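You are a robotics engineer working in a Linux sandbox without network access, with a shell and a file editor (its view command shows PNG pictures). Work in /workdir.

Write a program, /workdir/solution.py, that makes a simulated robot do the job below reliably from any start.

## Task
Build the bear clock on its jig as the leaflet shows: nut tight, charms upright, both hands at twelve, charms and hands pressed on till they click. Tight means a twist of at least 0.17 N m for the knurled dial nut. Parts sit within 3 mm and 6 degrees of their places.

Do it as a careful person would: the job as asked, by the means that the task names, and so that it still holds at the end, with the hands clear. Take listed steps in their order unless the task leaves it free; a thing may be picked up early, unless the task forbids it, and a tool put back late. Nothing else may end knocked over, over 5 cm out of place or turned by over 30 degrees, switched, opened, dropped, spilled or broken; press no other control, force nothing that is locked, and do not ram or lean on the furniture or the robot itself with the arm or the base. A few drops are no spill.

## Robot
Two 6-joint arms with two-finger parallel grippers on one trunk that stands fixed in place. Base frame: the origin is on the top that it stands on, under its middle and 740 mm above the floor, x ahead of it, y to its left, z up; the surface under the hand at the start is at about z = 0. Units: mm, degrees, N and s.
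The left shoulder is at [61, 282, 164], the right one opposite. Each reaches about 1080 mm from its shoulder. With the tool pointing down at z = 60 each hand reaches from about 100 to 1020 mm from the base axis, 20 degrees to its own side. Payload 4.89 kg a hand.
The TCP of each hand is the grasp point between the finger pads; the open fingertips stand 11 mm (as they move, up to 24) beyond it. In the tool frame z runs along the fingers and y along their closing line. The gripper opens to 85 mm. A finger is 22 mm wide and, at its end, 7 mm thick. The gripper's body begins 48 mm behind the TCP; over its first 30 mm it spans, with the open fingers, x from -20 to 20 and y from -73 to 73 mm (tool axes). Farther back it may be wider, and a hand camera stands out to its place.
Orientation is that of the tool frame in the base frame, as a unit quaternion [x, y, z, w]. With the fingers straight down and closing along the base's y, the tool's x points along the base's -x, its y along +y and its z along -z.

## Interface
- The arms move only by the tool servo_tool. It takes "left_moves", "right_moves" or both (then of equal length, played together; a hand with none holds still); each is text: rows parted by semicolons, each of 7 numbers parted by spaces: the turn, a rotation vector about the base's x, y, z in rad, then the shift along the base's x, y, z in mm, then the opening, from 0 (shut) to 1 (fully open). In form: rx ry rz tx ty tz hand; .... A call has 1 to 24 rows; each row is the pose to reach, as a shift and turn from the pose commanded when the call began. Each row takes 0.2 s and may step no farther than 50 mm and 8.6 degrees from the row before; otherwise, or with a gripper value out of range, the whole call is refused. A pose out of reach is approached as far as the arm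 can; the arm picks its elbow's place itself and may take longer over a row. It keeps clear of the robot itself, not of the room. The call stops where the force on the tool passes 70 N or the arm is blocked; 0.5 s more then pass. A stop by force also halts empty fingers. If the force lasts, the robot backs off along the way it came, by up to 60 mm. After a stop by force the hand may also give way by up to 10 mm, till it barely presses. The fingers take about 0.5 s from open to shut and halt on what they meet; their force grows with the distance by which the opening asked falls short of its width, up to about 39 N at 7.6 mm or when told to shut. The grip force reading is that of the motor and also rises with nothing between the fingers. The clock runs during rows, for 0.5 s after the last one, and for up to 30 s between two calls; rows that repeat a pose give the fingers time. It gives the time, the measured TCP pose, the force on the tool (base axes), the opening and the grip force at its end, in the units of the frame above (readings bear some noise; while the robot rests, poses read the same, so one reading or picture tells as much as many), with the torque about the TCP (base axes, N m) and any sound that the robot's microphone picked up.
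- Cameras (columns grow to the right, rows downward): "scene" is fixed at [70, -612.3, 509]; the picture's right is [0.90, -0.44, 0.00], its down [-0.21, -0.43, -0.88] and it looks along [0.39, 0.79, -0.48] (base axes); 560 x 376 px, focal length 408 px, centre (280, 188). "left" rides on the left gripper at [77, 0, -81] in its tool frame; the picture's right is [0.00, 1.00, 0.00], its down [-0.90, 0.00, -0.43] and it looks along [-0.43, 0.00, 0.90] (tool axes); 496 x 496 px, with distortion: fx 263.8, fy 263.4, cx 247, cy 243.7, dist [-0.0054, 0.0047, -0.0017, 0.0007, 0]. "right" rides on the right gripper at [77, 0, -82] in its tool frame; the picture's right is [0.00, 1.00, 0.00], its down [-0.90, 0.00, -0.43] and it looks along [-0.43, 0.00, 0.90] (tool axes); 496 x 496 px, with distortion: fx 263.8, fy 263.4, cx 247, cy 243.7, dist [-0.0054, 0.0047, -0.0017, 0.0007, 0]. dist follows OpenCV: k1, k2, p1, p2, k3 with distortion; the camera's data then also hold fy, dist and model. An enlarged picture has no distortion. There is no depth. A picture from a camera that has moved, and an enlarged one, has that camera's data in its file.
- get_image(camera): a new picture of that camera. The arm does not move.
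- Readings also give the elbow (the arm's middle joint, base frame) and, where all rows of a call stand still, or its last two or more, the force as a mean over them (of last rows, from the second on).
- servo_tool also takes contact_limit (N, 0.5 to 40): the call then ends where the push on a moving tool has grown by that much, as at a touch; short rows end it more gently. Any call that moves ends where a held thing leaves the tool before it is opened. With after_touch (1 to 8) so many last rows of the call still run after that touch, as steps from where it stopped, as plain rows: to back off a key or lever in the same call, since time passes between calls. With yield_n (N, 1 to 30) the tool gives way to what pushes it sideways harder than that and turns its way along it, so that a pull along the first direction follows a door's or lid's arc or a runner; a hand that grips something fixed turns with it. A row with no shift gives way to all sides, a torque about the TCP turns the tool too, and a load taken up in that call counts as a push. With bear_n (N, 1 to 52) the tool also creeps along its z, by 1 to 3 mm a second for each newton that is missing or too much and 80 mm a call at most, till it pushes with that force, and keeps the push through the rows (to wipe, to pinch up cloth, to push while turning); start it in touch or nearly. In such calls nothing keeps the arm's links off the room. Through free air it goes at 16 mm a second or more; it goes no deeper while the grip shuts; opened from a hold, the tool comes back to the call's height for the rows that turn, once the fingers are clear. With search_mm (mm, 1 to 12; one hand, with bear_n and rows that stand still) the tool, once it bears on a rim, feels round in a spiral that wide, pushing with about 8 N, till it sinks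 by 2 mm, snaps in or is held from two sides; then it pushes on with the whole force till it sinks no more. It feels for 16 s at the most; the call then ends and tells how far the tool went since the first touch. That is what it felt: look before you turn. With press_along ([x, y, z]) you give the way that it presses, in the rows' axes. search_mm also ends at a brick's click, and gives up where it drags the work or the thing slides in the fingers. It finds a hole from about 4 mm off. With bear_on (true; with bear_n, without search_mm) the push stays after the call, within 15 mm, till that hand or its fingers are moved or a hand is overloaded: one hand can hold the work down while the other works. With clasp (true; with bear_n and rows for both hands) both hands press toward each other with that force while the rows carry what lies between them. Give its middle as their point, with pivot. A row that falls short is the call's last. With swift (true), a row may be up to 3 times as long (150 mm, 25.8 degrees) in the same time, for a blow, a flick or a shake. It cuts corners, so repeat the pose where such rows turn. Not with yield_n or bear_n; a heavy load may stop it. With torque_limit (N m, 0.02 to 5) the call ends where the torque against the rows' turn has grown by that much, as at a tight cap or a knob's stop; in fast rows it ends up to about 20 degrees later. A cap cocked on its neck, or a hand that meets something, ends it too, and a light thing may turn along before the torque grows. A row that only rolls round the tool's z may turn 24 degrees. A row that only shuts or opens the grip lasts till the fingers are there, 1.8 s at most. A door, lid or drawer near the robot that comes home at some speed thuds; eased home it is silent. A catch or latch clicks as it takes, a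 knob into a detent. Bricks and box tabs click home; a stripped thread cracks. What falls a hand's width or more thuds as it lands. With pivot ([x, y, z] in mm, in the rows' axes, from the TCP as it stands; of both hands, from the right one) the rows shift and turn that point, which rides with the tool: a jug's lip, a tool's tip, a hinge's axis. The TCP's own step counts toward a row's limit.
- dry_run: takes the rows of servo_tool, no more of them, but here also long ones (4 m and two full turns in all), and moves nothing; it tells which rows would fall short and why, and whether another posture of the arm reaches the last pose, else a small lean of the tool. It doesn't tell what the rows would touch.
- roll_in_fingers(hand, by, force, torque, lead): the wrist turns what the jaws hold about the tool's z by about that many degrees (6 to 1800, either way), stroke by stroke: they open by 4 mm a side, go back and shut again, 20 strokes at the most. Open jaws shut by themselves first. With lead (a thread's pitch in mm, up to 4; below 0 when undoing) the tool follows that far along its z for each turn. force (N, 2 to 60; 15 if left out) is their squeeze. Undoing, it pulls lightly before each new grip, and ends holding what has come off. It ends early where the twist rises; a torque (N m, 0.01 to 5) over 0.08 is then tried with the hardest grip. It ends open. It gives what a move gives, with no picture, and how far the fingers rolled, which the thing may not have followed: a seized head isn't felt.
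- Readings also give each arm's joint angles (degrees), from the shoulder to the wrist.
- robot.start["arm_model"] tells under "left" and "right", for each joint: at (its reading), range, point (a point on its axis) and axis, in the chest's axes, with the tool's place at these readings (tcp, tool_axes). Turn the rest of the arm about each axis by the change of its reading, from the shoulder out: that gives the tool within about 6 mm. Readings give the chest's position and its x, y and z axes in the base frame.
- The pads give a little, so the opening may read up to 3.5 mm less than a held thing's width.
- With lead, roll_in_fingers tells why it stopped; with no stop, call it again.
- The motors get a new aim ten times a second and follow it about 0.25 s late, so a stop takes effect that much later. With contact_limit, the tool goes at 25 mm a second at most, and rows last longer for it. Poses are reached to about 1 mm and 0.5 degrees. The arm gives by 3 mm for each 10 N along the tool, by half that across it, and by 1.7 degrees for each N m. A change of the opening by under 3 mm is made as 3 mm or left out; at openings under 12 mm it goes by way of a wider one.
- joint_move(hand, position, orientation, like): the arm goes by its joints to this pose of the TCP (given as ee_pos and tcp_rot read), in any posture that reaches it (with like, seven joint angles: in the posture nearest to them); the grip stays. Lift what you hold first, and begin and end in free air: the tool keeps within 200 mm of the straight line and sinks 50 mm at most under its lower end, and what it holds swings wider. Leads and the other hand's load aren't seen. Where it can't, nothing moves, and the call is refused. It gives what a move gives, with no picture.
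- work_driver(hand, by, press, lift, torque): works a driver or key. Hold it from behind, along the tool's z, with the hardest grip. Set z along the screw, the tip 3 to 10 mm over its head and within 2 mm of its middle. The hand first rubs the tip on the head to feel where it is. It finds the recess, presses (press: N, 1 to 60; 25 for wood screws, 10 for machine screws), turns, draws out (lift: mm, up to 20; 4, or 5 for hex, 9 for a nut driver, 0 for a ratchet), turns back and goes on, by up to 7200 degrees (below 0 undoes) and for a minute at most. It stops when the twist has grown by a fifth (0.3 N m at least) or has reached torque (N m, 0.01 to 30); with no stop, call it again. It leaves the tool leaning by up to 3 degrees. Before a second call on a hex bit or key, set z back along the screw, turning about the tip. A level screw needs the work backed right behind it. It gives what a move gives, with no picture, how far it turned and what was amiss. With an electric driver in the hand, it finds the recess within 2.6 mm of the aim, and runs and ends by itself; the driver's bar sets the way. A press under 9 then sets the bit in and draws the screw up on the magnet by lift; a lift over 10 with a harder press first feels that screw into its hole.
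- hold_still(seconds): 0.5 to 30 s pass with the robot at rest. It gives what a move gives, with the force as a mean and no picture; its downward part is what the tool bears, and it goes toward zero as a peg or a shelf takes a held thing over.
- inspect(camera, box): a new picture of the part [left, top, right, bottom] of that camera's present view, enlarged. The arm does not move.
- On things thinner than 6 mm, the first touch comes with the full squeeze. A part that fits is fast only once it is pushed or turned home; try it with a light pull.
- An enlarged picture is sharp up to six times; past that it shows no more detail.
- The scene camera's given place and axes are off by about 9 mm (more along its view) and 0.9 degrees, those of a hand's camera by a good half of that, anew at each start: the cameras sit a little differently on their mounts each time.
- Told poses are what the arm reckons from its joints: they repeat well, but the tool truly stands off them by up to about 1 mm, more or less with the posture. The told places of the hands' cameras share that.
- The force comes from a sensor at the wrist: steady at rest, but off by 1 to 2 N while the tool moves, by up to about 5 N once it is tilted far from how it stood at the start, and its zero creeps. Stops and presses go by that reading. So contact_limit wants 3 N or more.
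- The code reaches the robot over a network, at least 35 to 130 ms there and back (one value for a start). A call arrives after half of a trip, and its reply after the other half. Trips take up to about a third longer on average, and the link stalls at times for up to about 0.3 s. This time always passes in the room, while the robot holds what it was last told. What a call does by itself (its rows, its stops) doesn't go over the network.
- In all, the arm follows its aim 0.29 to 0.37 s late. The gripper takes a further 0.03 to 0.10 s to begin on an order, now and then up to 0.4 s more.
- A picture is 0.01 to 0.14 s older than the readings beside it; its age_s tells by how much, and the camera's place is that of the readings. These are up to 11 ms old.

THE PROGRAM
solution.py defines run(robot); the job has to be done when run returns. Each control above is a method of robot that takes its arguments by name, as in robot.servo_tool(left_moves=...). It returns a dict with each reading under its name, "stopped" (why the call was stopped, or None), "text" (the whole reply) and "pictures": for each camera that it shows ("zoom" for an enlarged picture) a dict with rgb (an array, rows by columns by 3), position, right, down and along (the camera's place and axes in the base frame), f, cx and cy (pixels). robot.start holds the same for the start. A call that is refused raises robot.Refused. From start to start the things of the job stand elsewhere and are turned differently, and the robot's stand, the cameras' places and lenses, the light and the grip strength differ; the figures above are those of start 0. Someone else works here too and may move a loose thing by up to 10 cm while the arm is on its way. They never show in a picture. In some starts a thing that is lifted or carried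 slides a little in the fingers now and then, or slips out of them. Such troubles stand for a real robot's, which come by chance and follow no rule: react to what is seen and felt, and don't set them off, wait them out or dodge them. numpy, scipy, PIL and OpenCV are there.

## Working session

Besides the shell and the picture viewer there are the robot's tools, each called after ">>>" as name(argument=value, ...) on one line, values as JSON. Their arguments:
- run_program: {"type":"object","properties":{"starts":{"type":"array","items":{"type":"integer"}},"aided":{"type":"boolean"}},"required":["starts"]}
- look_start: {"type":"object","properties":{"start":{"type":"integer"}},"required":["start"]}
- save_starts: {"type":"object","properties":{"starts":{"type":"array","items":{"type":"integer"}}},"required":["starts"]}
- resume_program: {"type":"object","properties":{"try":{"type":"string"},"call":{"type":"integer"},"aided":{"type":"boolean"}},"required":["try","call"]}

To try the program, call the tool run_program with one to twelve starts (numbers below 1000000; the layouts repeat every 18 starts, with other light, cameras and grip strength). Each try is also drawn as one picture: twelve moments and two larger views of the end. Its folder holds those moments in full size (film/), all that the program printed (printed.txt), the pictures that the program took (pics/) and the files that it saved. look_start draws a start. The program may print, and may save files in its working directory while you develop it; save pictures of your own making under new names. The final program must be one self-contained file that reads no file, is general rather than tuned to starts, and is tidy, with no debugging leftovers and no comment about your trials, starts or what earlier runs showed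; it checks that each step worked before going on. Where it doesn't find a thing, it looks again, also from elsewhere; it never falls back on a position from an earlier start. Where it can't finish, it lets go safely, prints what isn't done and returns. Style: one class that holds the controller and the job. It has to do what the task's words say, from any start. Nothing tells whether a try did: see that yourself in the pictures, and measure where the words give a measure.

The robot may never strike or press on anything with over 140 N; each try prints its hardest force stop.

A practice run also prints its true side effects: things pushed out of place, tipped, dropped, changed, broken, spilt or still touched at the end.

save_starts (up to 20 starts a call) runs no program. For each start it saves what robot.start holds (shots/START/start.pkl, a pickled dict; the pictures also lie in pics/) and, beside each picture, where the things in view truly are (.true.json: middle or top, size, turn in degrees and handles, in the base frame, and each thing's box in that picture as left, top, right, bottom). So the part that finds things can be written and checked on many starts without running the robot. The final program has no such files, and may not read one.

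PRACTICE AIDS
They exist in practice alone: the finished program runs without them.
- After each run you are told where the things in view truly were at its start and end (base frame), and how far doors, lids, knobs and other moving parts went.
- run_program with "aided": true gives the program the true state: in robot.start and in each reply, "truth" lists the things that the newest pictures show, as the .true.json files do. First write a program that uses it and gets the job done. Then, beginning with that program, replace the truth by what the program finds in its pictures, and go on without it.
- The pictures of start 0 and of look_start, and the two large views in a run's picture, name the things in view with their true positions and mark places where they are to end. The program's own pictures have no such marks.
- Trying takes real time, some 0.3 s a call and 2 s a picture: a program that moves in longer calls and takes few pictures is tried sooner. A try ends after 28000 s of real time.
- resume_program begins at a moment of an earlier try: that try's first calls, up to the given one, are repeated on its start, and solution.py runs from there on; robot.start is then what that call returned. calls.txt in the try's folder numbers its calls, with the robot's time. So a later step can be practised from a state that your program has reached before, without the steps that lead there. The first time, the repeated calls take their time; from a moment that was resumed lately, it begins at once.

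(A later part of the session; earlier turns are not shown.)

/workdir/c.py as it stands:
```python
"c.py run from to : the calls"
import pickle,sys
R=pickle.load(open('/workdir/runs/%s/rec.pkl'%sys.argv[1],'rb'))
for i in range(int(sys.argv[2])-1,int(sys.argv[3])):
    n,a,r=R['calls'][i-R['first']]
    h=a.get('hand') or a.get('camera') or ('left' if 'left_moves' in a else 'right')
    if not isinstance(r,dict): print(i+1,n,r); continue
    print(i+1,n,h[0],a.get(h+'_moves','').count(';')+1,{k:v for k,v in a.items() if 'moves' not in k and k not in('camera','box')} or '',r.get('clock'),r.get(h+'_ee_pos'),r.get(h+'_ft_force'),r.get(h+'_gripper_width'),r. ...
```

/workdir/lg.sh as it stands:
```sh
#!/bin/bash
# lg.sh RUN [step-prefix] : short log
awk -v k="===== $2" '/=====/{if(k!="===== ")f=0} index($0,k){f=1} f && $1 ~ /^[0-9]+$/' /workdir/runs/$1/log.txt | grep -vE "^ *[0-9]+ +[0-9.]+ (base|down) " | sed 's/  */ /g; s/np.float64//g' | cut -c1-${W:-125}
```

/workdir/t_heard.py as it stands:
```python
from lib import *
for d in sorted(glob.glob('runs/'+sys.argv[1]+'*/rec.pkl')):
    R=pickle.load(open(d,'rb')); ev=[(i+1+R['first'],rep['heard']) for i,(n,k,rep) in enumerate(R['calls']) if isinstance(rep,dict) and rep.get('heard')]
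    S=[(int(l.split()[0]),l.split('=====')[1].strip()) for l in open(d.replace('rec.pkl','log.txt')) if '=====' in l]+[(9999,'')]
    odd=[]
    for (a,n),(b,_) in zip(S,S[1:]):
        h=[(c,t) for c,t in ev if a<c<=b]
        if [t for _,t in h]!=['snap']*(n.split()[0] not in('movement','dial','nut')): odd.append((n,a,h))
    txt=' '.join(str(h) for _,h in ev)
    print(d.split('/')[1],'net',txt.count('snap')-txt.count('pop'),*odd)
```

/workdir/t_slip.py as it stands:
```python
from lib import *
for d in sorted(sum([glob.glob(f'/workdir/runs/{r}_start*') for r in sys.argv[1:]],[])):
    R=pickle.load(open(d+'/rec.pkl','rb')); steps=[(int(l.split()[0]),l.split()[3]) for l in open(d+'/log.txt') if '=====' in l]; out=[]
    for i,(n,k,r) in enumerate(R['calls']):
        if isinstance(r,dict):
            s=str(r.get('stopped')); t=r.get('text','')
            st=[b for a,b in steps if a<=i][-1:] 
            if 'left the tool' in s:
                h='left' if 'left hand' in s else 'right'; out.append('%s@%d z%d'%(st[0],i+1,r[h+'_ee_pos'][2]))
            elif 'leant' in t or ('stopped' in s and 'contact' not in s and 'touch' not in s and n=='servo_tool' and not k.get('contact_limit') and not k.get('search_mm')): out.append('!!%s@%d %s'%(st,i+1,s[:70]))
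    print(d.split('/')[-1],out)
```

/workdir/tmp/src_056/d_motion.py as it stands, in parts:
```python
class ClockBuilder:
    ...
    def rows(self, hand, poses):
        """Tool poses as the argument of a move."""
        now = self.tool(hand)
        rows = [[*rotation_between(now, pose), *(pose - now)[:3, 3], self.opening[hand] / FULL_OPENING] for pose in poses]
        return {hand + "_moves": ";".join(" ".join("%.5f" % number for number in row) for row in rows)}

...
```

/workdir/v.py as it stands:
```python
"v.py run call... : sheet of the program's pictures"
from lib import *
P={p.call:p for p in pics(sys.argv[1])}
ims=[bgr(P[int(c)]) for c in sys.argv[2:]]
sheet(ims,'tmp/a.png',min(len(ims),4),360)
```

>>> run_program(starts=[147,156,157,158,159,160,161,165])

```text
start 147: the program ran to its end; ended at 1290 s after 784 calls; force stops 0; side effects: none; picture: runs/057_start147/film.png
truly, at the start (base frame, mm): clock movement middle [582.0, -278.0, 27.0], turned 148.0 degrees; bear dial middle [496.0, 447.0, 5.0], turned 141.0 degrees; knurled dial nut middle [433.0, -30.0, 5.0], turned -98.0 degrees; pegged bear middle [233.0, -104.0, 16.0], turned -84.0 degrees; pegged bear middle [235.0, -160.0, 16.0], turned -95.0 degrees; pegged bear middle [240.0, -253.0, 10.0], turned -4.0 degrees; pegged heart middle [426.0, 148.0, 8.0], turned 31.0 degrees; pegged heart middle [500.0, 217.0, 9.0], turned -42.0 degrees; pegged heart middle [322.0, -259.0, 9.0], turned -142.0 degrees; pegged star middle [469.0, 50.0, 9.0], turned -84.0 degrees; pegged star middle [555.0, -68.0, 9.0], turned -32.0 degrees; pegged star middle [265.0, -6.0, 8.0], turned 36.0 degrees; hour hand middle [490.0, -53.0, 5.0], turned 38.0 degrees; minute hand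 middle [618.0, -121.0, 6.0], turned -22.0 degrees; leaflet middle [686.0, 180.0, 133.0], turned -90.0 degrees; thumb nut middle [435.0, -380.0, 7.0], turned -90.0 degrees
truly, at the end (base frame, mm): clock movement middle [315.0, 160.0, 73.0], turned -90.0 degrees; bear dial middle [307.0, 160.0, 67.0], turned -89.0 degrees; knurled dial nut middle [304.0, 160.0, 76.0], turned 156.0 degrees; pegged bear middle [305.0, 246.0, 73.0], turned -91.0 degrees; pegged bear middle [391.0, 161.0, 73.0], turned -89.0 degrees; pegged bear middle [306.0, 74.0, 73.0], turned -89.0 degrees; pegged bear middle [219.0, 159.0, 73.0], turned -89.0 degrees; pegged heart middle [346.0, 235.0, 73.0], turned -90.0 degrees; pegged heart middle [378.0, 118.0, 73.0], turned -90.0 degrees; pegged heart middle [261.0, 85.0, 73.0], turned -89.0 degrees; pegged heart middle [229.0, 202.0, 73.0], turned -91.0 degrees; pegged star middle [229.0, 115.0, 73.0], turned 128.0 degrees; pegged star middle [261.0, 233.0, 73.0], turned -161.0 degrees; pegged star middle [379.0, 205.0, 73.0], turned -18.0 degrees; pegged star middle [349.0, 86.0, 73.0], turned -89.0 degrees; hour hand middle [325.0, 160.0, 87.0], turned -90.0 degrees
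The clock is built.
done 17 clock 1289.5
cpu 51 s

start 156: the program ran to its end; ended at 1278 s after 783 calls; force stops 0; side effects: none; picture: runs/057_start156/film.png
truly, at the start (base frame, mm): clock movement middle [488.0, 357.0, 27.0], turned -62.0 degrees; bear dial middle [313.0, 624.0, 65.0], turned -59.0 degrees; knurled dial nut middle [519.0, 176.0, 5.0], turned -1.0 degrees; pegged bear middle [84.0, 201.0, 9.0], turned 77.0 degrees; pegged bear middle [230.0, 113.0, 16.0], turned -85.0 degrees; pegged bear middle [191.0, 10.0, 10.0], turned 103.0 degrees; pegged bear middle [230.0, -77.0, 9.0], turned -86.0 degrees; pegged heart middle [398.0, 92.0, 9.0], turned -59.0 degrees; pegged heart middle [442.0, 274.0, 9.0], turned 52.0 degrees; pegged heart middle [242.0, 227.0, 9.0], turned -68.0 degrees; pegged heart middle [53.0, 92.0, 9.0], turned -176.0 degrees; pegged star middle [116.0, 264.0, 9.0], turned 85.0 degrees; pegged star middle [490.0, 76.0, 9.0], turned -35.0 degrees; pegged star middle [445.0, 160.0, 9.0], turned 175.0 degrees; pegged star middle [165.0, 73.0, 9.0], turned -142.0 degrees; hour hand middle [424.0, 28.0, 5.0], turned -89.0 degrees
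truly, at the end (base frame, mm): clock movement middle [316.0, 360.0, 73.0], turned -91.0 degrees; bear dial middle [308.0, 360.0, 67.0], turned -89.0 degrees; knurled dial nut middle [305.0, 360.0, 76.0], turned -109.0 degrees; pegged bear middle [392.0, 361.0, 73.0], turned -90.0 degrees; pegged bear middle [305.0, 446.0, 73.0], turned -89.0 degrees; pegged bear middle [307.0, 274.0, 73.0], turned -88.0 degrees; pegged bear middle [220.0, 359.0, 73.0], turned -89.0 degrees; pegged heart middle [262.0, 285.0, 73.0], turned -90.0 degrees; pegged heart middle [229.0, 402.0, 73.0], turned -90.0 degrees; pegged heart middle [379.0, 318.0, 73.0], turned -89.0 degrees; pegged heart middle [346.0, 435.0, 73.0], turned -88.0 degrees; pegged star middle [232.0, 318.0, 73.0], turned -17.0 degrees; pegged star middle [262.0, 433.0, 73.0], turned -160.0 degrees; pegged star middle [348.0, 287.0, 73.0], turned 55.0 degrees; pegged star middle [380.0, 404.0, 73.0], turned -89.0 degrees; hour hand middle [326.0, 361.0, 87.0], turned -88.0 degrees
The clock is built.
done 17 clock 1278.3
cpu 59 s

start 157: the program ran to its end; ended at 1541 s after 910 calls; force stops 0; side effects: none; picture: runs/057_start157/film.png
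truly, at the start (base frame, mm): clock movement middle [494.0, 425.0, 27.0], turned 66.0 degrees; bear dial middle [304.0, 652.0, 65.0], turned -109.0 degrees; knurled dial nut middle [405.0, 101.0, 5.0], turned -127.0 degrees; pegged bear middle [133.0, 276.0, 9.0], turned -157.0 degrees; pegged bear middle [76.0, 221.0, 9.0], turned 55.0 degrees; pegged bear middle [192.0, 37.0, 10.0], turned 114.0 degrees; pegged bear middle [276.0, -92.0, 9.0], turned -156.0 degrees; pegged heart middle [124.0, 4.0, 9.0], turned 149.0 degrees; pegged heart middle [179.0, 283.0, 9.0], turned 24.0 degrees; pegged heart middle [527.0, 176.0, 9.0], turned 48.0 degrees; pegged heart middle [363.0, 210.0, 8.0], turned 93.0 degrees; pegged star middle [151.0, 199.0, 9.0], turned -163.0 degrees; pegged star middle [499.0, 95.0, 9.0], turned 72.0 degrees; pegged star middle [419.0, 240.0, 9.0], turned -158.0 degrees; pegged star middle [438.0, 186.0, 9.0], turned -171.0 degrees; hour hand middle [427.0, -8.0, 5.0], turned -115.0 degrees
truly, at the end (base frame, mm): clock movement middle [316.0, 360.0, 73.0], turned -90.0 degrees; bear dial middle [307.0, 360.0, 67.0], turned -90.0 degrees; knurled dial nut middle [305.0, 360.0, 76.0], turned 122.0 degrees; pegged bear middle [392.0, 361.0, 73.0], turned -91.0 degrees; pegged bear middle [306.0, 274.0, 73.0], turned -89.0 degrees; pegged bear middle [220.0, 359.0, 73.0], turned -89.0 degrees; pegged bear middle [305.0, 446.0, 73.0], turned -90.0 degrees; pegged heart middle [346.0, 435.0, 73.0], turned -86.0 degrees; pegged heart middle [378.0, 317.0, 73.0], turned -89.0 degrees; pegged heart middle [261.0, 285.0, 73.0], turned -90.0 degrees; pegged heart middle [229.0, 402.0, 73.0], turned -89.0 degrees; pegged star middle [229.0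, 317.0, 73.0], turned 55.0 degrees; pegged star middle [380.0, 403.0, 73.0], turned -90.0 degrees; pegged star middle [347.0, 287.0, 73.0], turned 53.0 degrees; pegged star middle [259.0, 435.0, 73.0], turned 54.0 degrees; hour hand middle [326.0, 360.0, 87.0], turned -89.0 degrees
The clock is built.
done 17 clock 1541.3
cpu 68 s

start 158: the program ran to its end; ended at 1295 s after 740 calls; force stops 0; side effects: none; picture: runs/057_start158/film.png
truly, at the start (base frame, mm): clock movement middle [568.0, -173.0, 27.0], turned -172.0 degrees; bear dial middle [268.0, 540.0, 65.0], turned -114.0 degrees; knurled dial nut middle [537.0, 56.0, 5.0], turned -95.0 degrees; pegged bear middle [80.0, 185.0, 9.0], turned 124.0 degrees; pegged bear middle [139.0, 133.0, 9.0], turned 100.0 degrees; pegged bear middle [230.0, -43.0, 16.0], turned -97.0 degrees; pegged bear middle [147.0, -119.0, 9.0], turned -114.0 degrees; pegged heart middle [253.0, 139.0, 9.0], turned 106.0 degrees; pegged heart middle [373.0, -191.0, 9.0], turned -60.0 degrees; pegged heart middle [179.0, -204.0, 9.0], turned 51.0 degrees; pegged heart middle [466.0, 88.0, 9.0], turned -178.0 degrees; pegged star middle [272.0, -139.0, 9.0], turned -109.0 degrees; pegged star middle [482.0, 220.0, 9.0], turned 55.0 degrees; pegged star middle [413.0, 81.0, 9.0], turned 70.0 degrees; pegged star middle [131.0, -8.0, 9.0], turned 93.0 degrees; hour hand middle [554.0, -48.0, 5.0], turned -91.0 degrees
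truly, at the end (base frame, mm): clock movement middle [316.0, 260.0, 73.0], turned -89.0 degrees; bear dial middle [308.0, 260.0, 67.0], turned -89.0 degrees; knurled dial nut middle [305.0, 260.0, 76.0], turned 153.0 degrees; pegged bear middle [308.0, 174.0, 73.0], turned -89.0 degrees; pegged bear middle [392.0, 262.0, 73.0], turned -88.0 degrees; pegged bear middle [304.0, 346.0, 73.0], turned -89.0 degrees; pegged bear middle [220.0, 258.0, 73.0], turned -89.0 degrees; pegged heart middle [380.0, 219.0, 73.0], turned -90.0 degrees; pegged heart middle [229.0, 301.0, 73.0], turned -87.0 degrees; pegged heart middle [346.0, 335.0, 73.0], turned -89.0 degrees; pegged heart middle [263.0, 184.0, 73.0], turned -89.0 degrees; pegged star middle [377.0, 304.0, 73.0], turned 127.0 degrees; pegged star middle [351.0, 187.0, 73.0], turned -89.0 degrees; pegged star middle [232.0, 217.0, 73.0], turned -16.0 degrees; pegged star middle [261.0, 335.0, 73.0], turned -16.0 degrees; hour hand middle [326.0, 261.0, 87.0], turned -88.0 degrees
The clock is built.
done 17 clock 1294.9
cpu 54 s

start 159: the program ran to its end; ended at 1395 s after 823 calls; force stops 0; side effects: none; picture: runs/057_start159/film.png
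truly, at the start (base frame, mm): clock movement middle [453.0, 411.0, 27.0], turned -16.0 degrees; bear dial middle [212.0, 562.0, 65.0], turned -107.0 degrees; knurled dial nut middle [416.0, 151.0, 5.0], turned -62.0 degrees; pegged bear middle [180.0, 63.0, 16.0], turned -85.0 degrees; pegged bear middle [180.0, 7.0, 16.0], turned -97.0 degrees; pegged bear middle [163.0, -124.0, 9.0], turned 24.0 degrees; pegged heart middle [91.0, 46.0, 9.0], turned 179.0 degrees; pegged heart middle [423.0, 286.0, 9.0], turned -23.0 degrees; pegged star middle [309.0, -139.0, 9.0], turned -12.0 degrees; pegged star middle [380.0, 85.0, 9.0], turned -83.0 degrees; pegged star middle [536.0, 103.0, 9.0], turned 105.0 degrees; pegged star middle [434.0, 97.0, 9.0], turned -85.0 degrees; hour hand middle [483.0, 6.0, 5.0], turned -82.0 degrees; minute hand middle [396.0, -157.0, 6.0], turned 18.0 degrees; leaflet middle [649.0, -560.0, 133.0], turned -90.0 degrees; wooden block middle [214.0, 562.0, 30.0], turned -107.0 degrees
truly, at the end (base frame, mm): clock movement middle [266.0, 309.0, 73.0], turned -90.0 degrees; bear dial middle [258.0, 310.0, 67.0], turned -88.0 degrees; knurled dial nut middle [255.0, 309.0, 76.0], turned -178.0 degrees; pegged bear middle [342.0, 312.0, 73.0], turned -89.0 degrees; pegged bear middle [254.0, 395.0, 73.0], turned -88.0 degrees; pegged bear middle [258.0, 223.0, 73.0], turned -89.0 degrees; pegged bear middle [170.0, 307.0, 73.0], turned -88.0 degrees; pegged heart middle [295.0, 385.0, 73.0], turned -88.0 degrees; pegged heart middle [330.0, 269.0, 73.0], turned -89.0 degrees; pegged heart middle [213.0, 234.0, 73.0], turned -87.0 degrees; pegged heart middle [178.0, 350.0, 73.0], turned -90.0 degrees; pegged star middle [328.0,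 353.0, 73.0], turned -161.0 degrees; pegged star middle [298.0, 235.0, 73.0], turned 128.0 degrees; pegged star middle [210.0, 384.0, 73.0], turned -16.0 degrees; pegged star middle [180.0, 263.0, 73.0], turned 127.0 degrees; hour hand middle [276.0, 311.0, 87.0], turned -87.0 degrees
The clock is built.
done 17 clock 1395.0
cpu 55 s

start 160: the program ran to its end; ended at 1311 s after 824 calls; force stops 0; side effects: none; picture: runs/057_start160/film.png
truly, at the start (base frame, mm): clock movement middle [434.0, 63.0, 27.0], turned 160.0 degrees; bear dial middle [405.0, 558.0, 65.0], turned -84.0 degrees; knurled dial nut middle [568.0, 72.0, 5.0], turned -51.0 degrees; pegged bear middle [230.0, 69.0, 16.0], turned -90.0 degrees; pegged bear middle [230.0, 13.0, 16.0], turned -85.0 degrees; pegged bear middle [230.0, -43.0, 16.0], turned -97.0 degrees; pegged bear middle [347.0, -206.0, 9.0], turned 75.0 degrees; pegged heart middle [242.0, -192.0, 9.0], turned 158.0 degrees; pegged heart middle [336.0, 129.0, 9.0], turned -171.0 degrees; pegged heart middle [496.0, 180.0, 9.0], turned -116.0 degrees; pegged heart middle [266.0, 135.0, 9.0], turned -150.0 degrees; pegged star middle [470.0, -186.0, 9.0], turned 36.0 degrees; pegged star middle [524.0, 301.0, 9.0], turned -86.0 degrees; pegged star middle [511.0, 31.0, 9.0], turned -112.0 degrees; pegged star middle [185.0, 132.0, 9.0], turned -102.0 degrees; hour hand middle [580.0, 9.0, 5.0], turned -64.0 degrees
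truly, at the end (base frame, mm): clock movement middle [316.0, 260.0, 73.0], turned -90.0 degrees; bear dial middle [308.0, 260.0, 67.0], turned -90.0 degrees; knurled dial nut middle [305.0, 260.0, 76.0], turned -170.0 degrees; pegged bear middle [392.0, 260.0, 73.0], turned -90.0 degrees; pegged bear middle [307.0, 174.0, 73.0], turned -90.0 degrees; pegged bear middle [220.0, 259.0, 73.0], turned -89.0 degrees; pegged bear middle [305.0, 346.0, 73.0], turned -90.0 degrees; pegged heart middle [346.0, 335.0, 73.0], turned -90.0 degrees; pegged heart middle [262.0, 185.0, 73.0], turned -87.0 degrees; pegged heart middle [229.0, 302.0, 73.0], turned -89.0 degrees; pegged heart middle [379.0, 217.0, 73.0], turned -90.0 degrees; pegged star middle [380.0, 303.0, 73.0], turned -89.0 degrees; pegged star middle [349.0, 184.0, 73.0], turned -161.0 degrees; pegged star middle [260.0, 333.0, 73.0], turned 126.0 degrees; pegged star middle [229.0, 215.0, 73.0], turned 129.0 degrees; hour hand middle [326.0, 260.0, 87.0], turned -90.0 degrees
The clock is built.
done 17 clock 1311.2
cpu 59 s

start 161: the program ran to its end; ended at 1357 s after 835 calls; force stops 0; side effects: none; picture: runs/057_start161/film.png
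truly, at the start (base frame, mm): clock movement middle [480.0, 359.0, 27.0], turned -103.0 degrees; bear dial middle [306.0, 594.0, 65.0], turned -124.0 degrees; knurled dial nut middle [521.0, 132.0, 5.0], turned -49.0 degrees; pegged bear middle [340.0, 228.0, 9.0], turned 57.0 degrees; pegged bear middle [230.0, 113.0, 16.0], turned -85.0 degrees; pegged bear middle [102.0, 213.0, 9.0], turned -107.0 degrees; pegged bear middle [230.0, 1.0, 16.0], turned -84.0 degrees; pegged heart middle [554.0, -19.0, 9.0], turned -100.0 degrees; pegged heart middle [284.0, 113.0, 16.0], turned -84.0 degrees; pegged heart middle [186.0, 334.0, 10.0], turned 36.0 degrees; pegged heart middle [261.0, 204.0, 10.0], turned 75.0 degrees; pegged star middle [273.0, -84.0, 9.0], turned -63.0 degrees; pegged star middle [431.0, 257.0, 12.0], turned -25.0 degrees; pegged star middle [514.0, 46.0, 9.0], turned -9.0 degrees; pegged star middle [115.0, 138.0, 9.0], turned -146.0 degrees; hour hand middle [436.0, 127.0, 5.0], turned -116.0 degrees
truly, at the end (base frame, mm): clock movement middle [317.0, 360.0, 73.0], turned -90.0 degrees; bear dial middle [309.0, 359.0, 67.0], turned -90.0 degrees; knurled dial nut middle [306.0, 360.0, 76.0], turned -174.0 degrees; pegged bear middle [393.0, 359.0, 73.0], turned -90.0 degrees; pegged bear middle [307.0, 445.0, 73.0], turned -90.0 degrees; pegged bear middle [306.0, 273.0, 73.0], turned -90.0 degrees; pegged bear middle [221.0, 360.0, 73.0], turned -90.0 degrees; pegged heart middle [348.0, 434.0, 73.0], turned -90.0 degrees; pegged heart middle [231.0, 403.0, 73.0], turned -90.0 degrees; pegged heart middle [379.0, 316.0, 73.0], turned -92.0 degrees; pegged heart middle [261.0, 285.0, 73.0], turned -90.0 degrees; pegged star middle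 [379.0, 401.0, 73.0], turned 125.0 degrees; pegged star middle [347.0, 286.0, 73.0], turned 54.0 degrees; pegged star middle [263.0, 433.0, 73.0], turned -161.0 degrees; pegged star middle [230.0, 316.0, 73.0], turned 125.0 degrees; hour hand middle [327.0, 359.0, 87.0], turned -90.0 degrees
The clock is built.
done 17 clock 1356.7
cpu 60 s

start 165: the program ran to its end; ended at 1160 s after 673 calls; force stops 0; side effects: none; picture: runs/057_start165/film.png
truly, at the start (base frame, mm): clock movement middle [582.0, -278.0, 27.0], turned 148.0 degrees; bear dial middle [496.0, 447.0, 5.0], turned 141.0 degrees; knurled dial nut middle [433.0, -30.0, 5.0], turned -98.0 degrees; pegged bear middle [233.0, -104.0, 16.0], turned -84.0 degrees; pegged bear middle [235.0, -160.0, 16.0], turned -95.0 degrees; pegged bear middle [240.0, -253.0, 10.0], turned -4.0 degrees; pegged heart middle [426.0, 148.0, 8.0], turned 31.0 degrees; pegged heart middle [500.0, 217.0, 9.0], turned -42.0 degrees; pegged heart middle [322.0, -259.0, 9.0], turned -142.0 degrees; pegged star middle [469.0, 50.0, 9.0], turned -84.0 degrees; pegged star middle [555.0, -68.0, 9.0], turned -32.0 degrees; pegged star middle [265.0, -6.0, 8.0], turned 36.0 degrees; hour hand middle [490.0, -53.0, 5.0], turned 38.0 degrees; minute hand middle [618.0, -121.0, 6.0], turned -22.0 degrees; leaflet middle [686.0, 180.0, 133.0], turned -90.0 degrees; thumb nut middle [435.0, -380.0, 7.0], turned -90.0 degrees
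truly, at the end (base frame, mm): clock movement middle [316.0, 160.0, 73.0], turned -91.0 degrees; bear dial middle [308.0, 160.0, 67.0], turned -91.0 degrees; knurled dial nut middle [305.0, 160.0, 76.0], turned 156.0 degrees; pegged bear middle [393.0, 159.0, 73.0], turned -89.0 degrees; pegged bear middle [306.0, 74.0, 73.0], turned -91.0 degrees; pegged bear middle [221.0, 161.0, 73.0], turned -91.0 degrees; pegged bear middle [307.0, 246.0, 73.0], turned -91.0 degrees; pegged heart middle [231.0, 204.0, 73.0], turned -90.0 degrees; pegged heart middle [379.0, 116.0, 73.0], turned -91.0 degrees; pegged heart middle [261.0, 86.0, 73.0], turned -92.0 degrees; pegged heart middle [348.0, 234.0, 73.0], turned -97.0 degrees; pegged star middle [469.0, 50.0, 9.0], turned -84.0 degrees; pegged star middle [555.0, -68.0, 9.0], turned -32.0 degrees; pegged star middle [127.0, -124.0, 9.0], turned 130.0 degrees; pegged star middle [265.0, -6.0, 8.0], turned 36.0 degrees; hour hand middle [490.0, -53.0, 5.0], turned 38.0 degrees
Stopped, as the heart does not sit right in its place. Not done: heart at 10, star at 2, star at 5, star at 8, star at 11, hour hand, minute hand.
done 10 clock 1159.5
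cpu 43 s
```

```bash
cd /workdir; W=170 ./lg.sh 057_start165 "heart at 10"; python3 t_slip.py 057 | tail; python3 t_heard.py 057 | tail -12 | cut -c1-200
```

```text
 526 957.5 ===== heart at 10
 532 968.2 examined heart [ 326.91 -262.23 10.72] 2 0.82 ('(320.2 -254.7 1.6 yaw -142.8 tilt 37.3)', (-0.7))
 532 968.2 grip left True cost 7.33 dir 108 pitch -10.0 own 4.25
 537 975.1 standoff 0.73 (320.3 -255.4 2.3 yaw -142.4 tilt 37.3) [ 0.03 -0.76 -0. ]
 540 979.6 shut 28.0 28.55
 544 986.4 held 0.83 0.83 [-0.36 0.66 2.97] [0. 0. 9.69]
 551 997.3 pushed 22 [ 2.92 -0.48 1.47] [] True
 552 1001.3 pushed 32 [ 1.12 0.12 -4.53] ['snap'] False
 557 1006.2 seated heart 0.9 (0.1 0.1 0.4 yaw -15.7 tilt 0.0)
 557 1006.2 TURN HOME
 561 1013.0 shut 27.6 25.6
 567 1018.8 seated heart 0.88 (0.2 0.3 0.0 yaw -12.8 tilt 0.0)
 567 1018.8 TURN HOME
 571 1025.6 shut 27.6 25.6
 577 1031.4 seated heart 0.86 (0.2 0.3 -0.0 yaw -12.8 tilt 0.0)
 577 1031.4 TURN HOME
 581 1038.2 shut 27.6 25.6
 587 1044.0 seated heart 0.85 (0.2 0.3 0.0 yaw -10.4 tilt 0.0)
 587 1044.0 TURN HOME
 591 1050.8 shut 27.6 25.6
 597 1056.4 seated heart 0.9 (0.2 0.3 0.0 yaw -10.3 tilt 0.0)
 597 1056.4 TURN HOME
 601 1063.0 shut 27.6 25.6
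 607 1069.2 seated heart 0.86 (0.2 0.3 0.0 yaw -10.3 tilt 0.0)
 607 1069.2 TURN HOME
 611 1075.8 shut 27.6 25.6
 617 1082.2 seated heart 0.77 (-0.1 -0.0 0.4 yaw -6.2 tilt 0.0)
 617 1082.2 TURN HOME
 621 1088.9 shut 27.2 25.6
 627 1095.0 seated heart 0.86 (-0.1 -0.0 0.5 yaw -6.4 tilt 0.0)
 627 1095.0 TURN HOME
 631 1101.4 shut 0.0 25.6
 636 1106.1 seated heart 0.85 (-0.2 0.0 0.4 yaw -6.1 tilt 0.0)
 636 1106.1 TURN HOME
 640 1112.5 shut 27.6 25.6
 646 1118.7 seated heart 0.8 (-0.1 0.0 0.5 yaw -6.3 tilt 0.0)
 646 1118.7 TURN HOME
 650 1125.5 shut 27.6 25.6
 656 1131.7 seated heart 0.77 (0.0 0.1 0.5 yaw -5.7 tilt 0.0)
 656 1131.7 TURN HOME
 660 1138.6 shut 27.2 25.6
 666 1144.5 seated heart 0.71 (-0.0 0.1 0.4 yaw -6.2 tilt 0.0)
 666 1144.5 TURN HOME
 670 1151.5 shut 8.4 25.6
057_start147 []
057_start156 ['minute@775 z131']
057_start157 ['heart@487 z141', 'minute@902 z131']
057_start158 []
057_start159 []
057_start160 []
057_start161 []
057_start165 ['movement@69 z75', 'movement@112 z124', 'nut@224 z77', 'heart@661 z105']
057_start147 net 14
057_start156 net 14
057_start157 net 14
057_start158 net 14
057_start159 net 14 ('bear at 9', 359, [(434, 'snap'), (445, 'pop'), (446, 'snap')])
057_start160 net 14
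057_start161 net 14
057_start165 net 8 ('heart at 10', 526, [(552, 'snap'), (562, 'pop'), (563, 'snap'), (582, 'pop'), (583, 'snap'), (612, 'pop'), (613, 'snap')])
```

```bash
cd /workdir; python3 c.py 057_start165 544 586 | cut -c1-170; python3 c.py 057_start165 629 634 | cut -c1-200;  python3 c.py 057_start165 658 673 | cut -c1-200; python3 v.py 057_start165 543 557 567 666
```

```text
544 inspect l 1  None None None None  
545 inspect l 1  None None None None  
546 servo_tool l 4 {'contact_limit': 6} 988.4 [345.3, 232.6, 112.2] [-0.4, -0.6, 0.2] 27.2  
547 servo_tool l 2  989.5 [346.2, 231.4, 111.2] [0.2, -0.3, -0.3] 27.2  
548 servo_tool l 2  990.7 [346.1, 231.4, 111.2] [-0.1, -0.5, -0.1] 27.2  
549 servo_tool l 2  991.8 [345.1, 231.5, 112.0] [0.3, -0.2, -0.1] 27.2  
550 servo_tool l 2  993.0 [345.1, 231.7, 111.0] [0.1, -0.1, -0.3] 27.2  
551 servo_tool l 20 {'contact_limit': 22} 997.3 [348.5, 231.0, 102.5] [-0.5, -0.6, 0.8] 26.5  stopped in row 19 (left hand): the force on the tool changed by as much as w
552 servo_tool l 16 {'contact_limit': 32} 1001.3 [346.7, 231.6, 96.5] [-3.5, 1.3, 26.5] 25.6 snap 
553 servo_tool l 2  1003.5 [346.6, 231.5, 96.5] [0.0, -0.5, -0.1] 31.2  
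554 servo_tool l 4  1005.0 [345.5, 232.1, 127.2] [-0.5, -1.1, -1.0] 31.2  
555 hold_still r 1 {'seconds': 0.5} 1006.2 [-74.2, -254.7, 637.5] [0.4, 0.2, -0.1] 24.8  
556 inspect l 1  None None None None  
557 inspect l 1  None None None None  
558 servo_tool l 6  1008.5 [337.8, 231.3, 140.6] [0.3, -0.5, -0.3] 31.2  
559 servo_tool l 1  1009.5 [340.7, 232.1, 121.7] [0.0, -0.2, 0.1] 31.2  
560 servo_tool l 7 {'contact_limit': 6} 1011.6 [344.6, 232.7, 101.0] [0.1, -1.2, -0.3] 31.2  
561 servo_tool l 2  1013.0 [344.6, 232.6, 101.1] [0.0, -1.7, 0.3] 27.6  
562 servo_tool l 5  1014.7 [345.7, 230.9, 101.3] [1.7, 2.0, -0.5] 25.2 pop 
563 servo_tool l 2  1016.1 [345.7, 230.9, 101.3] [0.3, -0.1, -0.1] 31.6 snap 
564 servo_tool l 4  1017.6 [345.0, 231.1, 141.5] [-0.1, -0.5, -1.6] 31.6  
565 hold_still r 1 {'seconds': 0.5} 1018.8 [-74.2, -254.7, 637.5] [0.3, 0.0, 0.2] 24.8  
566 inspect l 1  None None None None  
567 inspect l 1  None None None None  
568 servo_tool l 6  1021.1 [337.5, 231.1, 140.1] [0.4, -0.7, -0.3] 31.6  
569 servo_tool l 1  1022.1 [340.4, 231.4, 120.8] [0.2, -0.4, -0.9] 31.6  
570 servo_tool l 7 {'contact_limit': 6} 1024.2 [344.6, 232.4, 100.8] [-0.1, -0.1, 0.2] 31.6  
571 servo_tool l 2  1025.6 [344.6, 232.3, 101.0] [-0.1, -0.8, 0.6] 27.6  
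572 servo_tool l 5  1027.4 [344.2, 231.6, 101.1] [-1.0, -1.8, 0.2] 25.6  
573 servo_tool l 2  1028.7 [344.2, 231.6, 101.1] [-0.4, -0.4, 0.0] 31.6  
574 servo_tool l 4  1030.3 [344.7, 231.2, 141.3] [-0.5, 0.1, -0.8] 31.6  
575 hold_still r 1 {'seconds': 0.5} 1031.4 [-74.2, -254.7, 637.5] [0.0, -0.1, 0.2] 24.8  
576 inspect l 1  None None None None  
577 inspect l 1  None None None None  
578 servo_tool l 6  1033.8 [336.3, 232.4, 140.0] [0.4, -0.6, -0.2] 31.6  
579 servo_tool l 1  1034.7 [339.0, 233.0, 121.0] [0.3, -0.6, -0.3] 31.6  
580 servo_tool l 7 {'contact_limit': 6} 1036.9 [343.0, 232.2, 100.6] [0.1, -0.4, -0.3] 31.6  
581 servo_tool l 2  1038.2 [343.1, 232.7, 100.7] [1.4, 1.1, -0.1] 27.6  
582 servo_tool l 5  1039.9 [344.2, 231.8, 100.8] [-0.5, -0.6, 0.0] 25.2 pop 
583 servo_tool l 2  1041.3 [344.2, 231.8, 100.8] [-0.6, -0.8, -0.3] 31.2 snap 
584 servo_tool l 4  1042.8 [343.7, 232.1, 140.9] [-0.1, -0.7, -1.0] 31.2  
585 hold_still r 1 {'seconds': 0.5} 1044.0 [-74.2, -254.7, 637.5] [0.1, -0.2, 0.2] 24.8  
586 inspect l 1  None None None None  
629 servo_tool l 1  1098.1 [341.2, 231.3, 120.5] [-0.6, -0.8, 0.0] 32.1  
630 servo_tool l 6 {'contact_limit': 6} 1100.1 [345.8, 231.1, 101.9] [-0.6, -0.3, -0.1] 32.1  
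631 servo_tool l 2  1101.4 [345.1, 232.0, 105.8] [-4.8, 5.1, 10.8] 0.0  
632 servo_tool l 2  1103.6 [345.2, 231.9, 106.1] [0.1, -0.9, -1.0] 32.1  
633 servo_tool l 3  1105.0 [339.3, 230.2, 136.9] [0.3, -0.3, -0.4] 32.1  
634 hold_still r 1 {'seconds': 0.5} 1106.1 [-74.2, -254.7, 637.5] [0.2, 0.0, 0.1] 24.8  
658 servo_tool l 1  1135.1 [342.2, 230.2, 121.4] [-0.1, -1.0, 0.3] 30.0  
659 servo_tool l 7 {'contact_limit': 6} 1137.3 [345.7, 231.5, 101.7] [-0.2, -1.0, -0.4] 30.0  
660 servo_tool l 2  1138.6 [345.5, 231.7, 101.7] [-0.5, -0.4, 0.2] 27.2  
661 servo_tool l 6  1140.5 [346.8, 230.5, 105.8] [0.8, -0.8, 1.0] 0.0  stopped in row 5 (left hand): the held thing left the tool; the commanded pose is now the 
662 servo_tool l 2  1141.8 [346.6, 230.6, 106.0] [-0.9, -1.0, 0.8] 6.0  
663 servo_tool l 4  1143.4 [345.8, 230.7, 146.1] [0.0, -0.6, -1.0] 6.0  
664 hold_still r 1 {'seconds': 0.5} 1144.5 [-74.2, -254.7, 637.5] [0.3, -0.1, 0.3] 24.8  
665 inspect l 1  None None None None  
666 inspect l 1  None None None None  
667 servo_tool l 7  1147.1 [340.1, 229.3, 140.1] [0.1, -0.6, -0.1] 32.1  
668 servo_tool l 1  1148.0 [341.9, 231.6, 121.0] [-0.2, -0.9, -0.3] 32.1  
669 servo_tool l 7 {'contact_limit': 6} 1150.2 [345.1, 231.0, 101.8] [-0.1, -0.4, 0.0] 32.1  
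670 servo_tool l 2  1151.5 [343.8, 234.0, 105.8] [-10.6, 18.4, 17.6] 8.4  
671 servo_tool l 2  1153.3 [344.9, 231.7, 105.9] [-0.1, -1.2, -0.4] 32.1  
672 servo_tool l 3  1154.7 [339.1, 229.5, 137.0] [0.3, -0.5, -0.7] 32.1  
673 servo_tool l 20  1159.5 [-73.6, 254.3, 637.3] [0.0, -1.1, -0.5] 32.1  Traceback (most recent call last):
  File "/workdir/v.py", line 4, in <module>
    ims=[bgr(P[int(c)]) for c in sys.argv[2:]]
             ~^^^^^^^^
KeyError: 543
```

View /workdir/tmp/a.png

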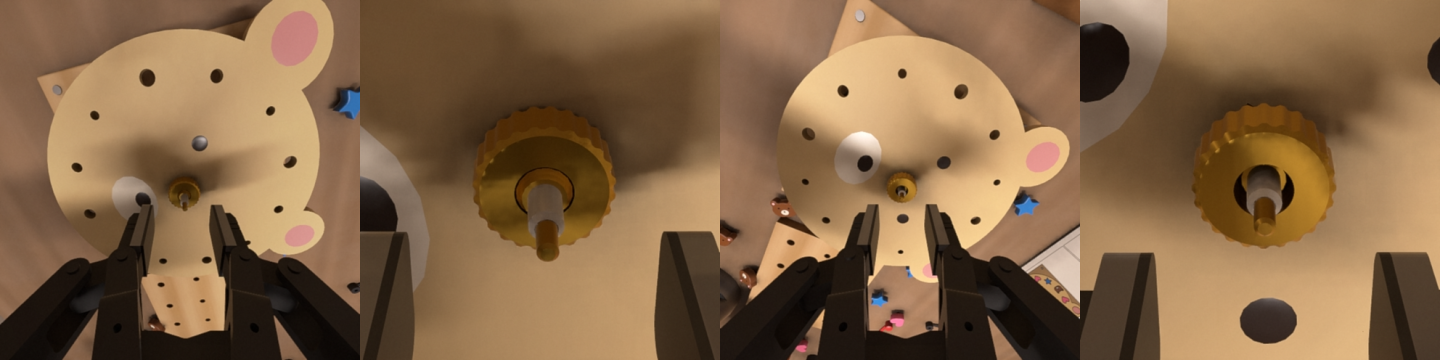

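```bash
cd /workdir; python3 v.py 057_start165 537 544 557 666; sed -n '/^def part_model/,/^# How far above/p' src/b_models.py | cut -c1-170
```

```text
def part_model(layers, length, area, directions=dict.fromkeys(range(0, 360, 6), 0), peg=0.0, period=360, front=(), details=(), hub=False):
    corners = np.vstack([lifted(outline, z) for outline, *heights in layers for z in heights])
    middle = np.array([0, 0, np.mean(layers[0][1:])])
    return Record(**vars(shape_of(layers, 1.6 if length[1] > 50 else 1.0)), length=length, area=area, period=period,
                  corners=corners, middle=middle, centre=(corners.min(0) + corners.max(0)) / 2,
                  hull=np.vstack([corners, lifted(ring(peg, 8), 0)]),
                  front=np.reshape(front, (-1, 6)), back=circle(peg, 0, 40)[:40 if peg else 0],
                  peg=shape_of([(ring(peg, 16), 0.4, 7.85)], 0.7) if peg else None,
                  details=[shape_of(layers, 0.7) for layers in details],
                  grips=grips_on(layers[0][0], middle[2], directions) + face_grips(2 * middle[2]) * hub)


def rounded_square(half, radius):
    return np.vstack([ring(radius, 12, corner, 180 + 90 * index)[:4] for index, corner in enumerate(rectangle(half - radius, half - radius))])


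SPINDLE = [(ring(5, 16), 23.3, 33.7), (ring(3.1, 12), 33.7, 45.1), (ring(1.5, 8), 45.1, 53.2)]
ACROSS_BLADE = {side + aslant: abs(aslant) / 6 for side in (90, 270) for aslant in (0, -12, 12, -24, 24)}
KINDS = {
    "movement": part_model([(rounded_square(28, 3), 2.9, 14.2), (rectangle(10.2, 11.7, (0, 37.7)), 3, 4), *SPINDLE],
                           (55, 115), (1500, 6500), {90: 0, 270: 0}, details=[SPINDLE]),
    "nut": part_model([(ring(12.35, 36), 0.6, 9.2)], (19, 36), (180, 800), dict.fromkeys(range(0, 360, 15), 0), period=1,
                      front=np.vstack([circle(5.29, 10, 40), circle(11.5, 10, 60)])),
    "bear": part_model([(BEAR, 7.85, 16.3)], (22, 48), (220, 1400), peg=4.8, front=BEAR_FACE),
    "heart": part_model([(HEART, 7.85, 16.3)], (20, 44), (200, 1200), peg=3.8),
    "star": part_model([(STAR, 7.85, 16.3)], (20, 44), (200, 1200), peg=2.8, period=72),
    "hour hand": part_model([(ring(7.97, 28), 0, 9), (HOUR_BLADE, 0.2, 2.7)], (38, 70), (250, 850), ACROSS_BLADE,
                            front=np.vstack([circle(3.05, 9, 20), circle(7.97, 9, 28)]), hub=True),
    "minute hand": part_model([(ring(7.96, 28), 0, 10.8), (MINUTE_BLADE, 0.2, 2.7)], (45, 92), (250, 950), ACROSS_BLADE,
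                              front=circle(7.95, 10.8, 28), hub=True)}

# How far above its seat a part first meets what it goes on.
```

View /workdir/tmp/a.png

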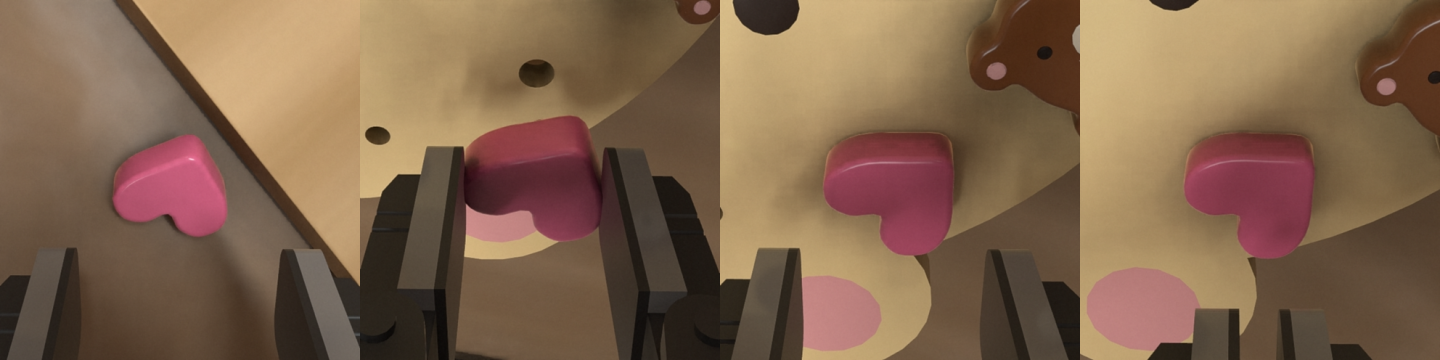

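```bash
cd /workdir; sed -n '/^# Where a part is taken on the pads/,/^def part_model/p' src/b_models.py | cut -c1-170; python3 - <<'E'
import glob,re,collections
C=collections.Counter(); rows=[]; G=collections.defaultdict(list)
for d in sorted(glob.glob('runs/04[4-9]*')+glob.glob('runs/05[0-9]*')):
    try: L=open(d+'/log.txt').read()
    except: continue
    for blk in L.split('=====')[1:]:
        name=blk.split('\n')[0].strip(); kind=name.split(' at')[0]
        if kind not in('bear','heart','star','hour hand','minute hand'): continue
        n=blk.count('TURN HOME'); C[kind,n]+=1
        g=re.findall(r'grip \w+ True cost \S+ dir (\S+) pitch (\S+) own (\S+)',blk)
        ys=re.findall(r'seated %s \S+ \(.*yaw (\S+)'%kind,blk)
        if n and 'hand' not in kind: rows.append((d[5:],name,g[-1:],ys))
        if g and ys and kind=='heart': G[int(g[-1][0])%180].append(float(ys[0]))
print(sorted(C.items()))
for r in rows: print(*r)
import numpy as np
print({k:(len(v),round(float(np.abs(v).max()),1)) for k,v in sorted(G.items())})
E
```

```text
# Where a part is taken on the pads: how far behind their tips, and how far aside of their middle.
BITES = ((5, 0), (3.2, 0), (1.5, 0), (3.5, 5), (3.5, -5), (2.2, 8.3), (2.2, -8.3))


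def grips_on(outline, height, directions):
    """Ways to grip a part by an outline: the tool's pose on it, the width, the pitch and a cost.

    directions holds a cost for each direction in which the fingers may close.
    """
    grips = []
    for direction, cost in directions.items():
        points = along(outline, 0, 400)[:, :2] @ turn("z", direction)[:2, :2]
        across, depth = points[np.abs(points[:, 0]) <= 11].T
        near, far = across[depth < depth.min() + 0.6], across[depth > depth.max() - 0.6]
        skew = max(0.0, near.min() - far.max(), far.min() - near.max())
        cost += skew + 2.5 * (max(np.ptp(near), np.ptp(far)) < 8)
        centred = turn("z", direction) @ shift(0, (depth.min() + depth.max()) / 2, height)
        for pitch, (bite, aside) in product(range(-130, 161, 10), BITES) if skew < 6 else ():
            pose = centred @ turn("y", pitch) @ DOWN @ shift(aside, 0, bite - fingertip(np.ptp(depth)))
            grips.append(Record(pose=pose, approach=pose, width=np.ptp(depth), pitch=pitch, plain=aside == 0 and skew < 2,
                                cost=cost + (5 - bite + abs(aside)) / 2))
    return grips


def face_grips(height):
    """Ways to grip a hub that lies on its side, by its two faces."""
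    poses = [shift(z=height / 2) @ turn("z", direction) @ turn("x", side) @ DOWN @ shift(z=3.5 - fingertip(height))
             for direction, side in product(range(0, 360, 15), (90, -90))]
    return [Record(pose=pose, approach=pose, width=height, pitch=90, plain=False, cost=3.0) for pose in poses]


def askew(grip, roll):
    """The grip, approached with the pads off the part's plane by an angle: shutting them rights the part."""
    pads = shift(z=fingertip(grip.width) - 4)
    return Record(**{**vars(grip), "approach": grip.pose @ pads @ turn("x", roll) @ inverse(pads), "plain": False})


def shape_of(layers, spacing=1.0):
    edges = []
    for outline, low, high in layers:
        count = int(np.linalg.norm(outline - np.roll(outline, 1, 0), axis=1).sum() / spacing)
        edges += [along(outline, low, count), along(outline, high, count)]
        edges += [[[x, y, z, 0, 0, 1] for x, y in outline] for z in np.arange(low + 0.7, high, 1.4 * spacing)]
    return Record(layers=layers, edges=np.vstack(edges))


def part_model(layers, length, area, directions=dict.fromkeys(range(0, 360, 6), 0), peg=0.0, period=360, front=(), details=(), hub=False):
[(('bear', 0), 207), (('bear', 1), 1), (('bear', 2), 1), (('heart', 0), 201), (('heart', 1), 7), (('heart', 2), 3), (('heart', 12), 1), (('hour hand', 0), 48), (('minute hand', 0), 48), (('star', 0), 207), (('star', 1), 1)]
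048_start109 heart at 10 [('114', '0.0', '4.25')] ['-5.4', '-2.1']
049_start143 star at 5 [('156', '-10.0', '5.89')] ['16.3', '-1.9', '-2.1']
050_start115 heart at 4 [('54', '0.0', '0.9')] ['5.4', '2.2', '1.9']
050_start117 bear at 9 [('90', '0.0', '0.9')] ['5.6', '4.0', '-14.7', '-0.9']
050_start120 heart at 10 [('54', '0.0', '0.9')] ['3.8', '3.6']
050_start121 heart at 10 [('54', '0.0', '0.9')] ['4.9', '0.9', '0.8']
055_start111 heart at 7 [('-54', '0.0', '0.9')] ['-3.5', '-3.7']
055_start113 heart at 4 [('54', '0.0', '1.75')] ['4.6', '4.2', '1.6']
055_start116 heart at 4 [('84', '0.0', '3.4')] ['3.9', '3.3']
055_start124 heart at 1 [('126', '0.0', '0.9')] ['9.2', '6.1', '-11.0', '0.0', '0.3']
055_start126 heart at 4 [('54', '0.0', '0.9')] ['6.5', '5.5', '1.8']
057_start157 heart at 10 [('54', '-10.0', '1.75')] ['3.6', '3.4']
057_start159 bear at 9 [('180', '0.0', '0.9')] ['-0.8', '-4.4', '0.5']
057_start165 heart at 10 [('108', '-10.0', '4.25')] ['-15.7', '-12.8', '-12.8', '-10.4', '-10.3', '-10.3', '-6.2', '-6.4', '-6.1', '-6.3', '-5.7', '-6.2']
{0: (33, 1.8), 18: (2, 0.3), 24: (6, 1.1), 42: (35, 2.1), 54: (51, 6.5), 78: (1, 2.4), 84: (2, 3.9), 90: (2, 0.4), 96: (5, 1.2), 102: (4, 0.9), 108: (4, 15.7), 114: (2, 5.4), 126: (21, 9.2), 132: (18, 2.9), 138: (25, 3.3), 162: (1, 1.3)}
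```

```bash
cd /workdir; python3 - <<'E'
L=[l.split() for l in open('runs/056_start147/calls.txt')]
s='';t0=0
for n,t,_,name in L:
    dt=float(t)-t0;t0=float(t)
    s+={'servo_tool':'%.0f '%dt,'hold_still':'','inspect':'[%s] '%n,'dry_run':'d ','roll_in_fingers':'R '}[name]
print(s)
E
```

```text
5 1 2 [5] 3 [8] 2 [11] 4 [14] 5 1 [18] 3 [21] 2 [24] 3 [27] 3 [30] 3 [33] 2 [36] 3 [39] 8 5 [43] 3 [46] 3 [49] 2 [52] 3 [55] 4 [58] 4 [61] 2 2 d [66] 1 2 2 2 5 [73] [74] 2 1 1 1 1 3 1 2 [84] [85] 6 1 5 [90] 3 [93] 4 [96] 2 [99] 2 5 1 d [105] 1 2 1 5 1 [112] 6 5 4 10 [118] 2 1 [122] 2 1 [126] 2 5 1 [131] 2 3 [135] 2 2 2 [140] 3 [143] 3 [146] 2 [149] 4 [152] 4 [155] 2 3 d [160] 1 2 1 2 4 [167] [168] 2 1 1 1 1 5 2 2 [178] [179] 1 2 1 1 1 1 R 1 1 1 1 1 1 R 1 1 1 1 1 R 1 1 1 1 1 1 R 2 [209] [210] 2 [213] 4 [216] 2 2 d [221] 1 2 1 2 3 [228] [229] 2 1 1 1 1 4 1 2 [239] [240] 3 [243] 4 [246] 2 2 d [251] 1 2 1 2 2 [258] [259] 2 1 1 1 1 6 2 2 [269] [270] 3 [273] 4 [276] 2 5 d [281] 1 2 1 2 4 [288] [289] 2 1 1 1 1 5 1 2 [299] [300] 4 [303] 4 [306] [307] 1 [310] 4 [313] [314] 5 [317] 3 [320] 4 [323] 2 [326] 2 [329] 3 [332] 3 [335] 3 [338] 2 4 d [343] 1 2 1 2 4 [350] [351] 2 5 1 2 [357] [358] 2 [361] 4 [364] 3 3 d [369] 1 2 1 2 5 [376] [377] 2 1 1 1 5 1 2 [386] [387] 3 [390] 3 [393] 3 4 d [398] 1 2 1 2 3 [405] [406] 2 1 1 1 1 4 1 2 [416] [417] 3 [420] 4 [423] 2 4 d [428] 1 2 1 2 [434] 5 1 1 2 1 2 2 [443] 4 [446] 3 2 d [451] 1 2 1 2 5 1 [459] [460] 2 1 1 1 1 4 1 2 [470] [471] 4 [474] 4 [477] 2 5 1 d [483] 1 2 1 2 [489] 4 1 2 1 2 1 [497] 3 [500] 2 4 d [505] 1 2 1 2 2 [512] [513] 2 1 1 1 1 4 1 2 [523] [524] 2 [527] 3 [530] 3 4 d [535] 1 2 1 2 [541] 4 1 2 1 2 2 [549] 4 [552] 3 3 d [557] 1 2 1 2 4 [564] [565] 2 1 1 1 5 1 2 [574] [575] 2 [578] 4 [581] 2 3 d [586] 1 2 1 2 5 1 [594] [595] 2 1 1 1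 1 5 1 2 [605] [606] 3 [609] 4 [612] 2 4 d [617] 1 2 1 2 5 [624] [625] 2 1 1 1 1 5 1 2 [635] [636] 3 [639] 3 [642] 2 3 d [647] 1 2 1 2 5 2 [655] [656] 2 5 1 2 [662] [663] 2 [666] 4 [669] 2 2 d [674] 1 2 1 2 4 [681] [682] 2 4 1 2 2 [689] [690] 2 1 1 5 1 2 1 1 [700] [701] 3 [704] 4 [707] 2 2 d [712] 1 2 1 2 3 [719] [720] 2 1 1 1 1 2 3 1 2 2 [732] [733] 2 1 5 1 2 1 1 [742] [743] 4 
```

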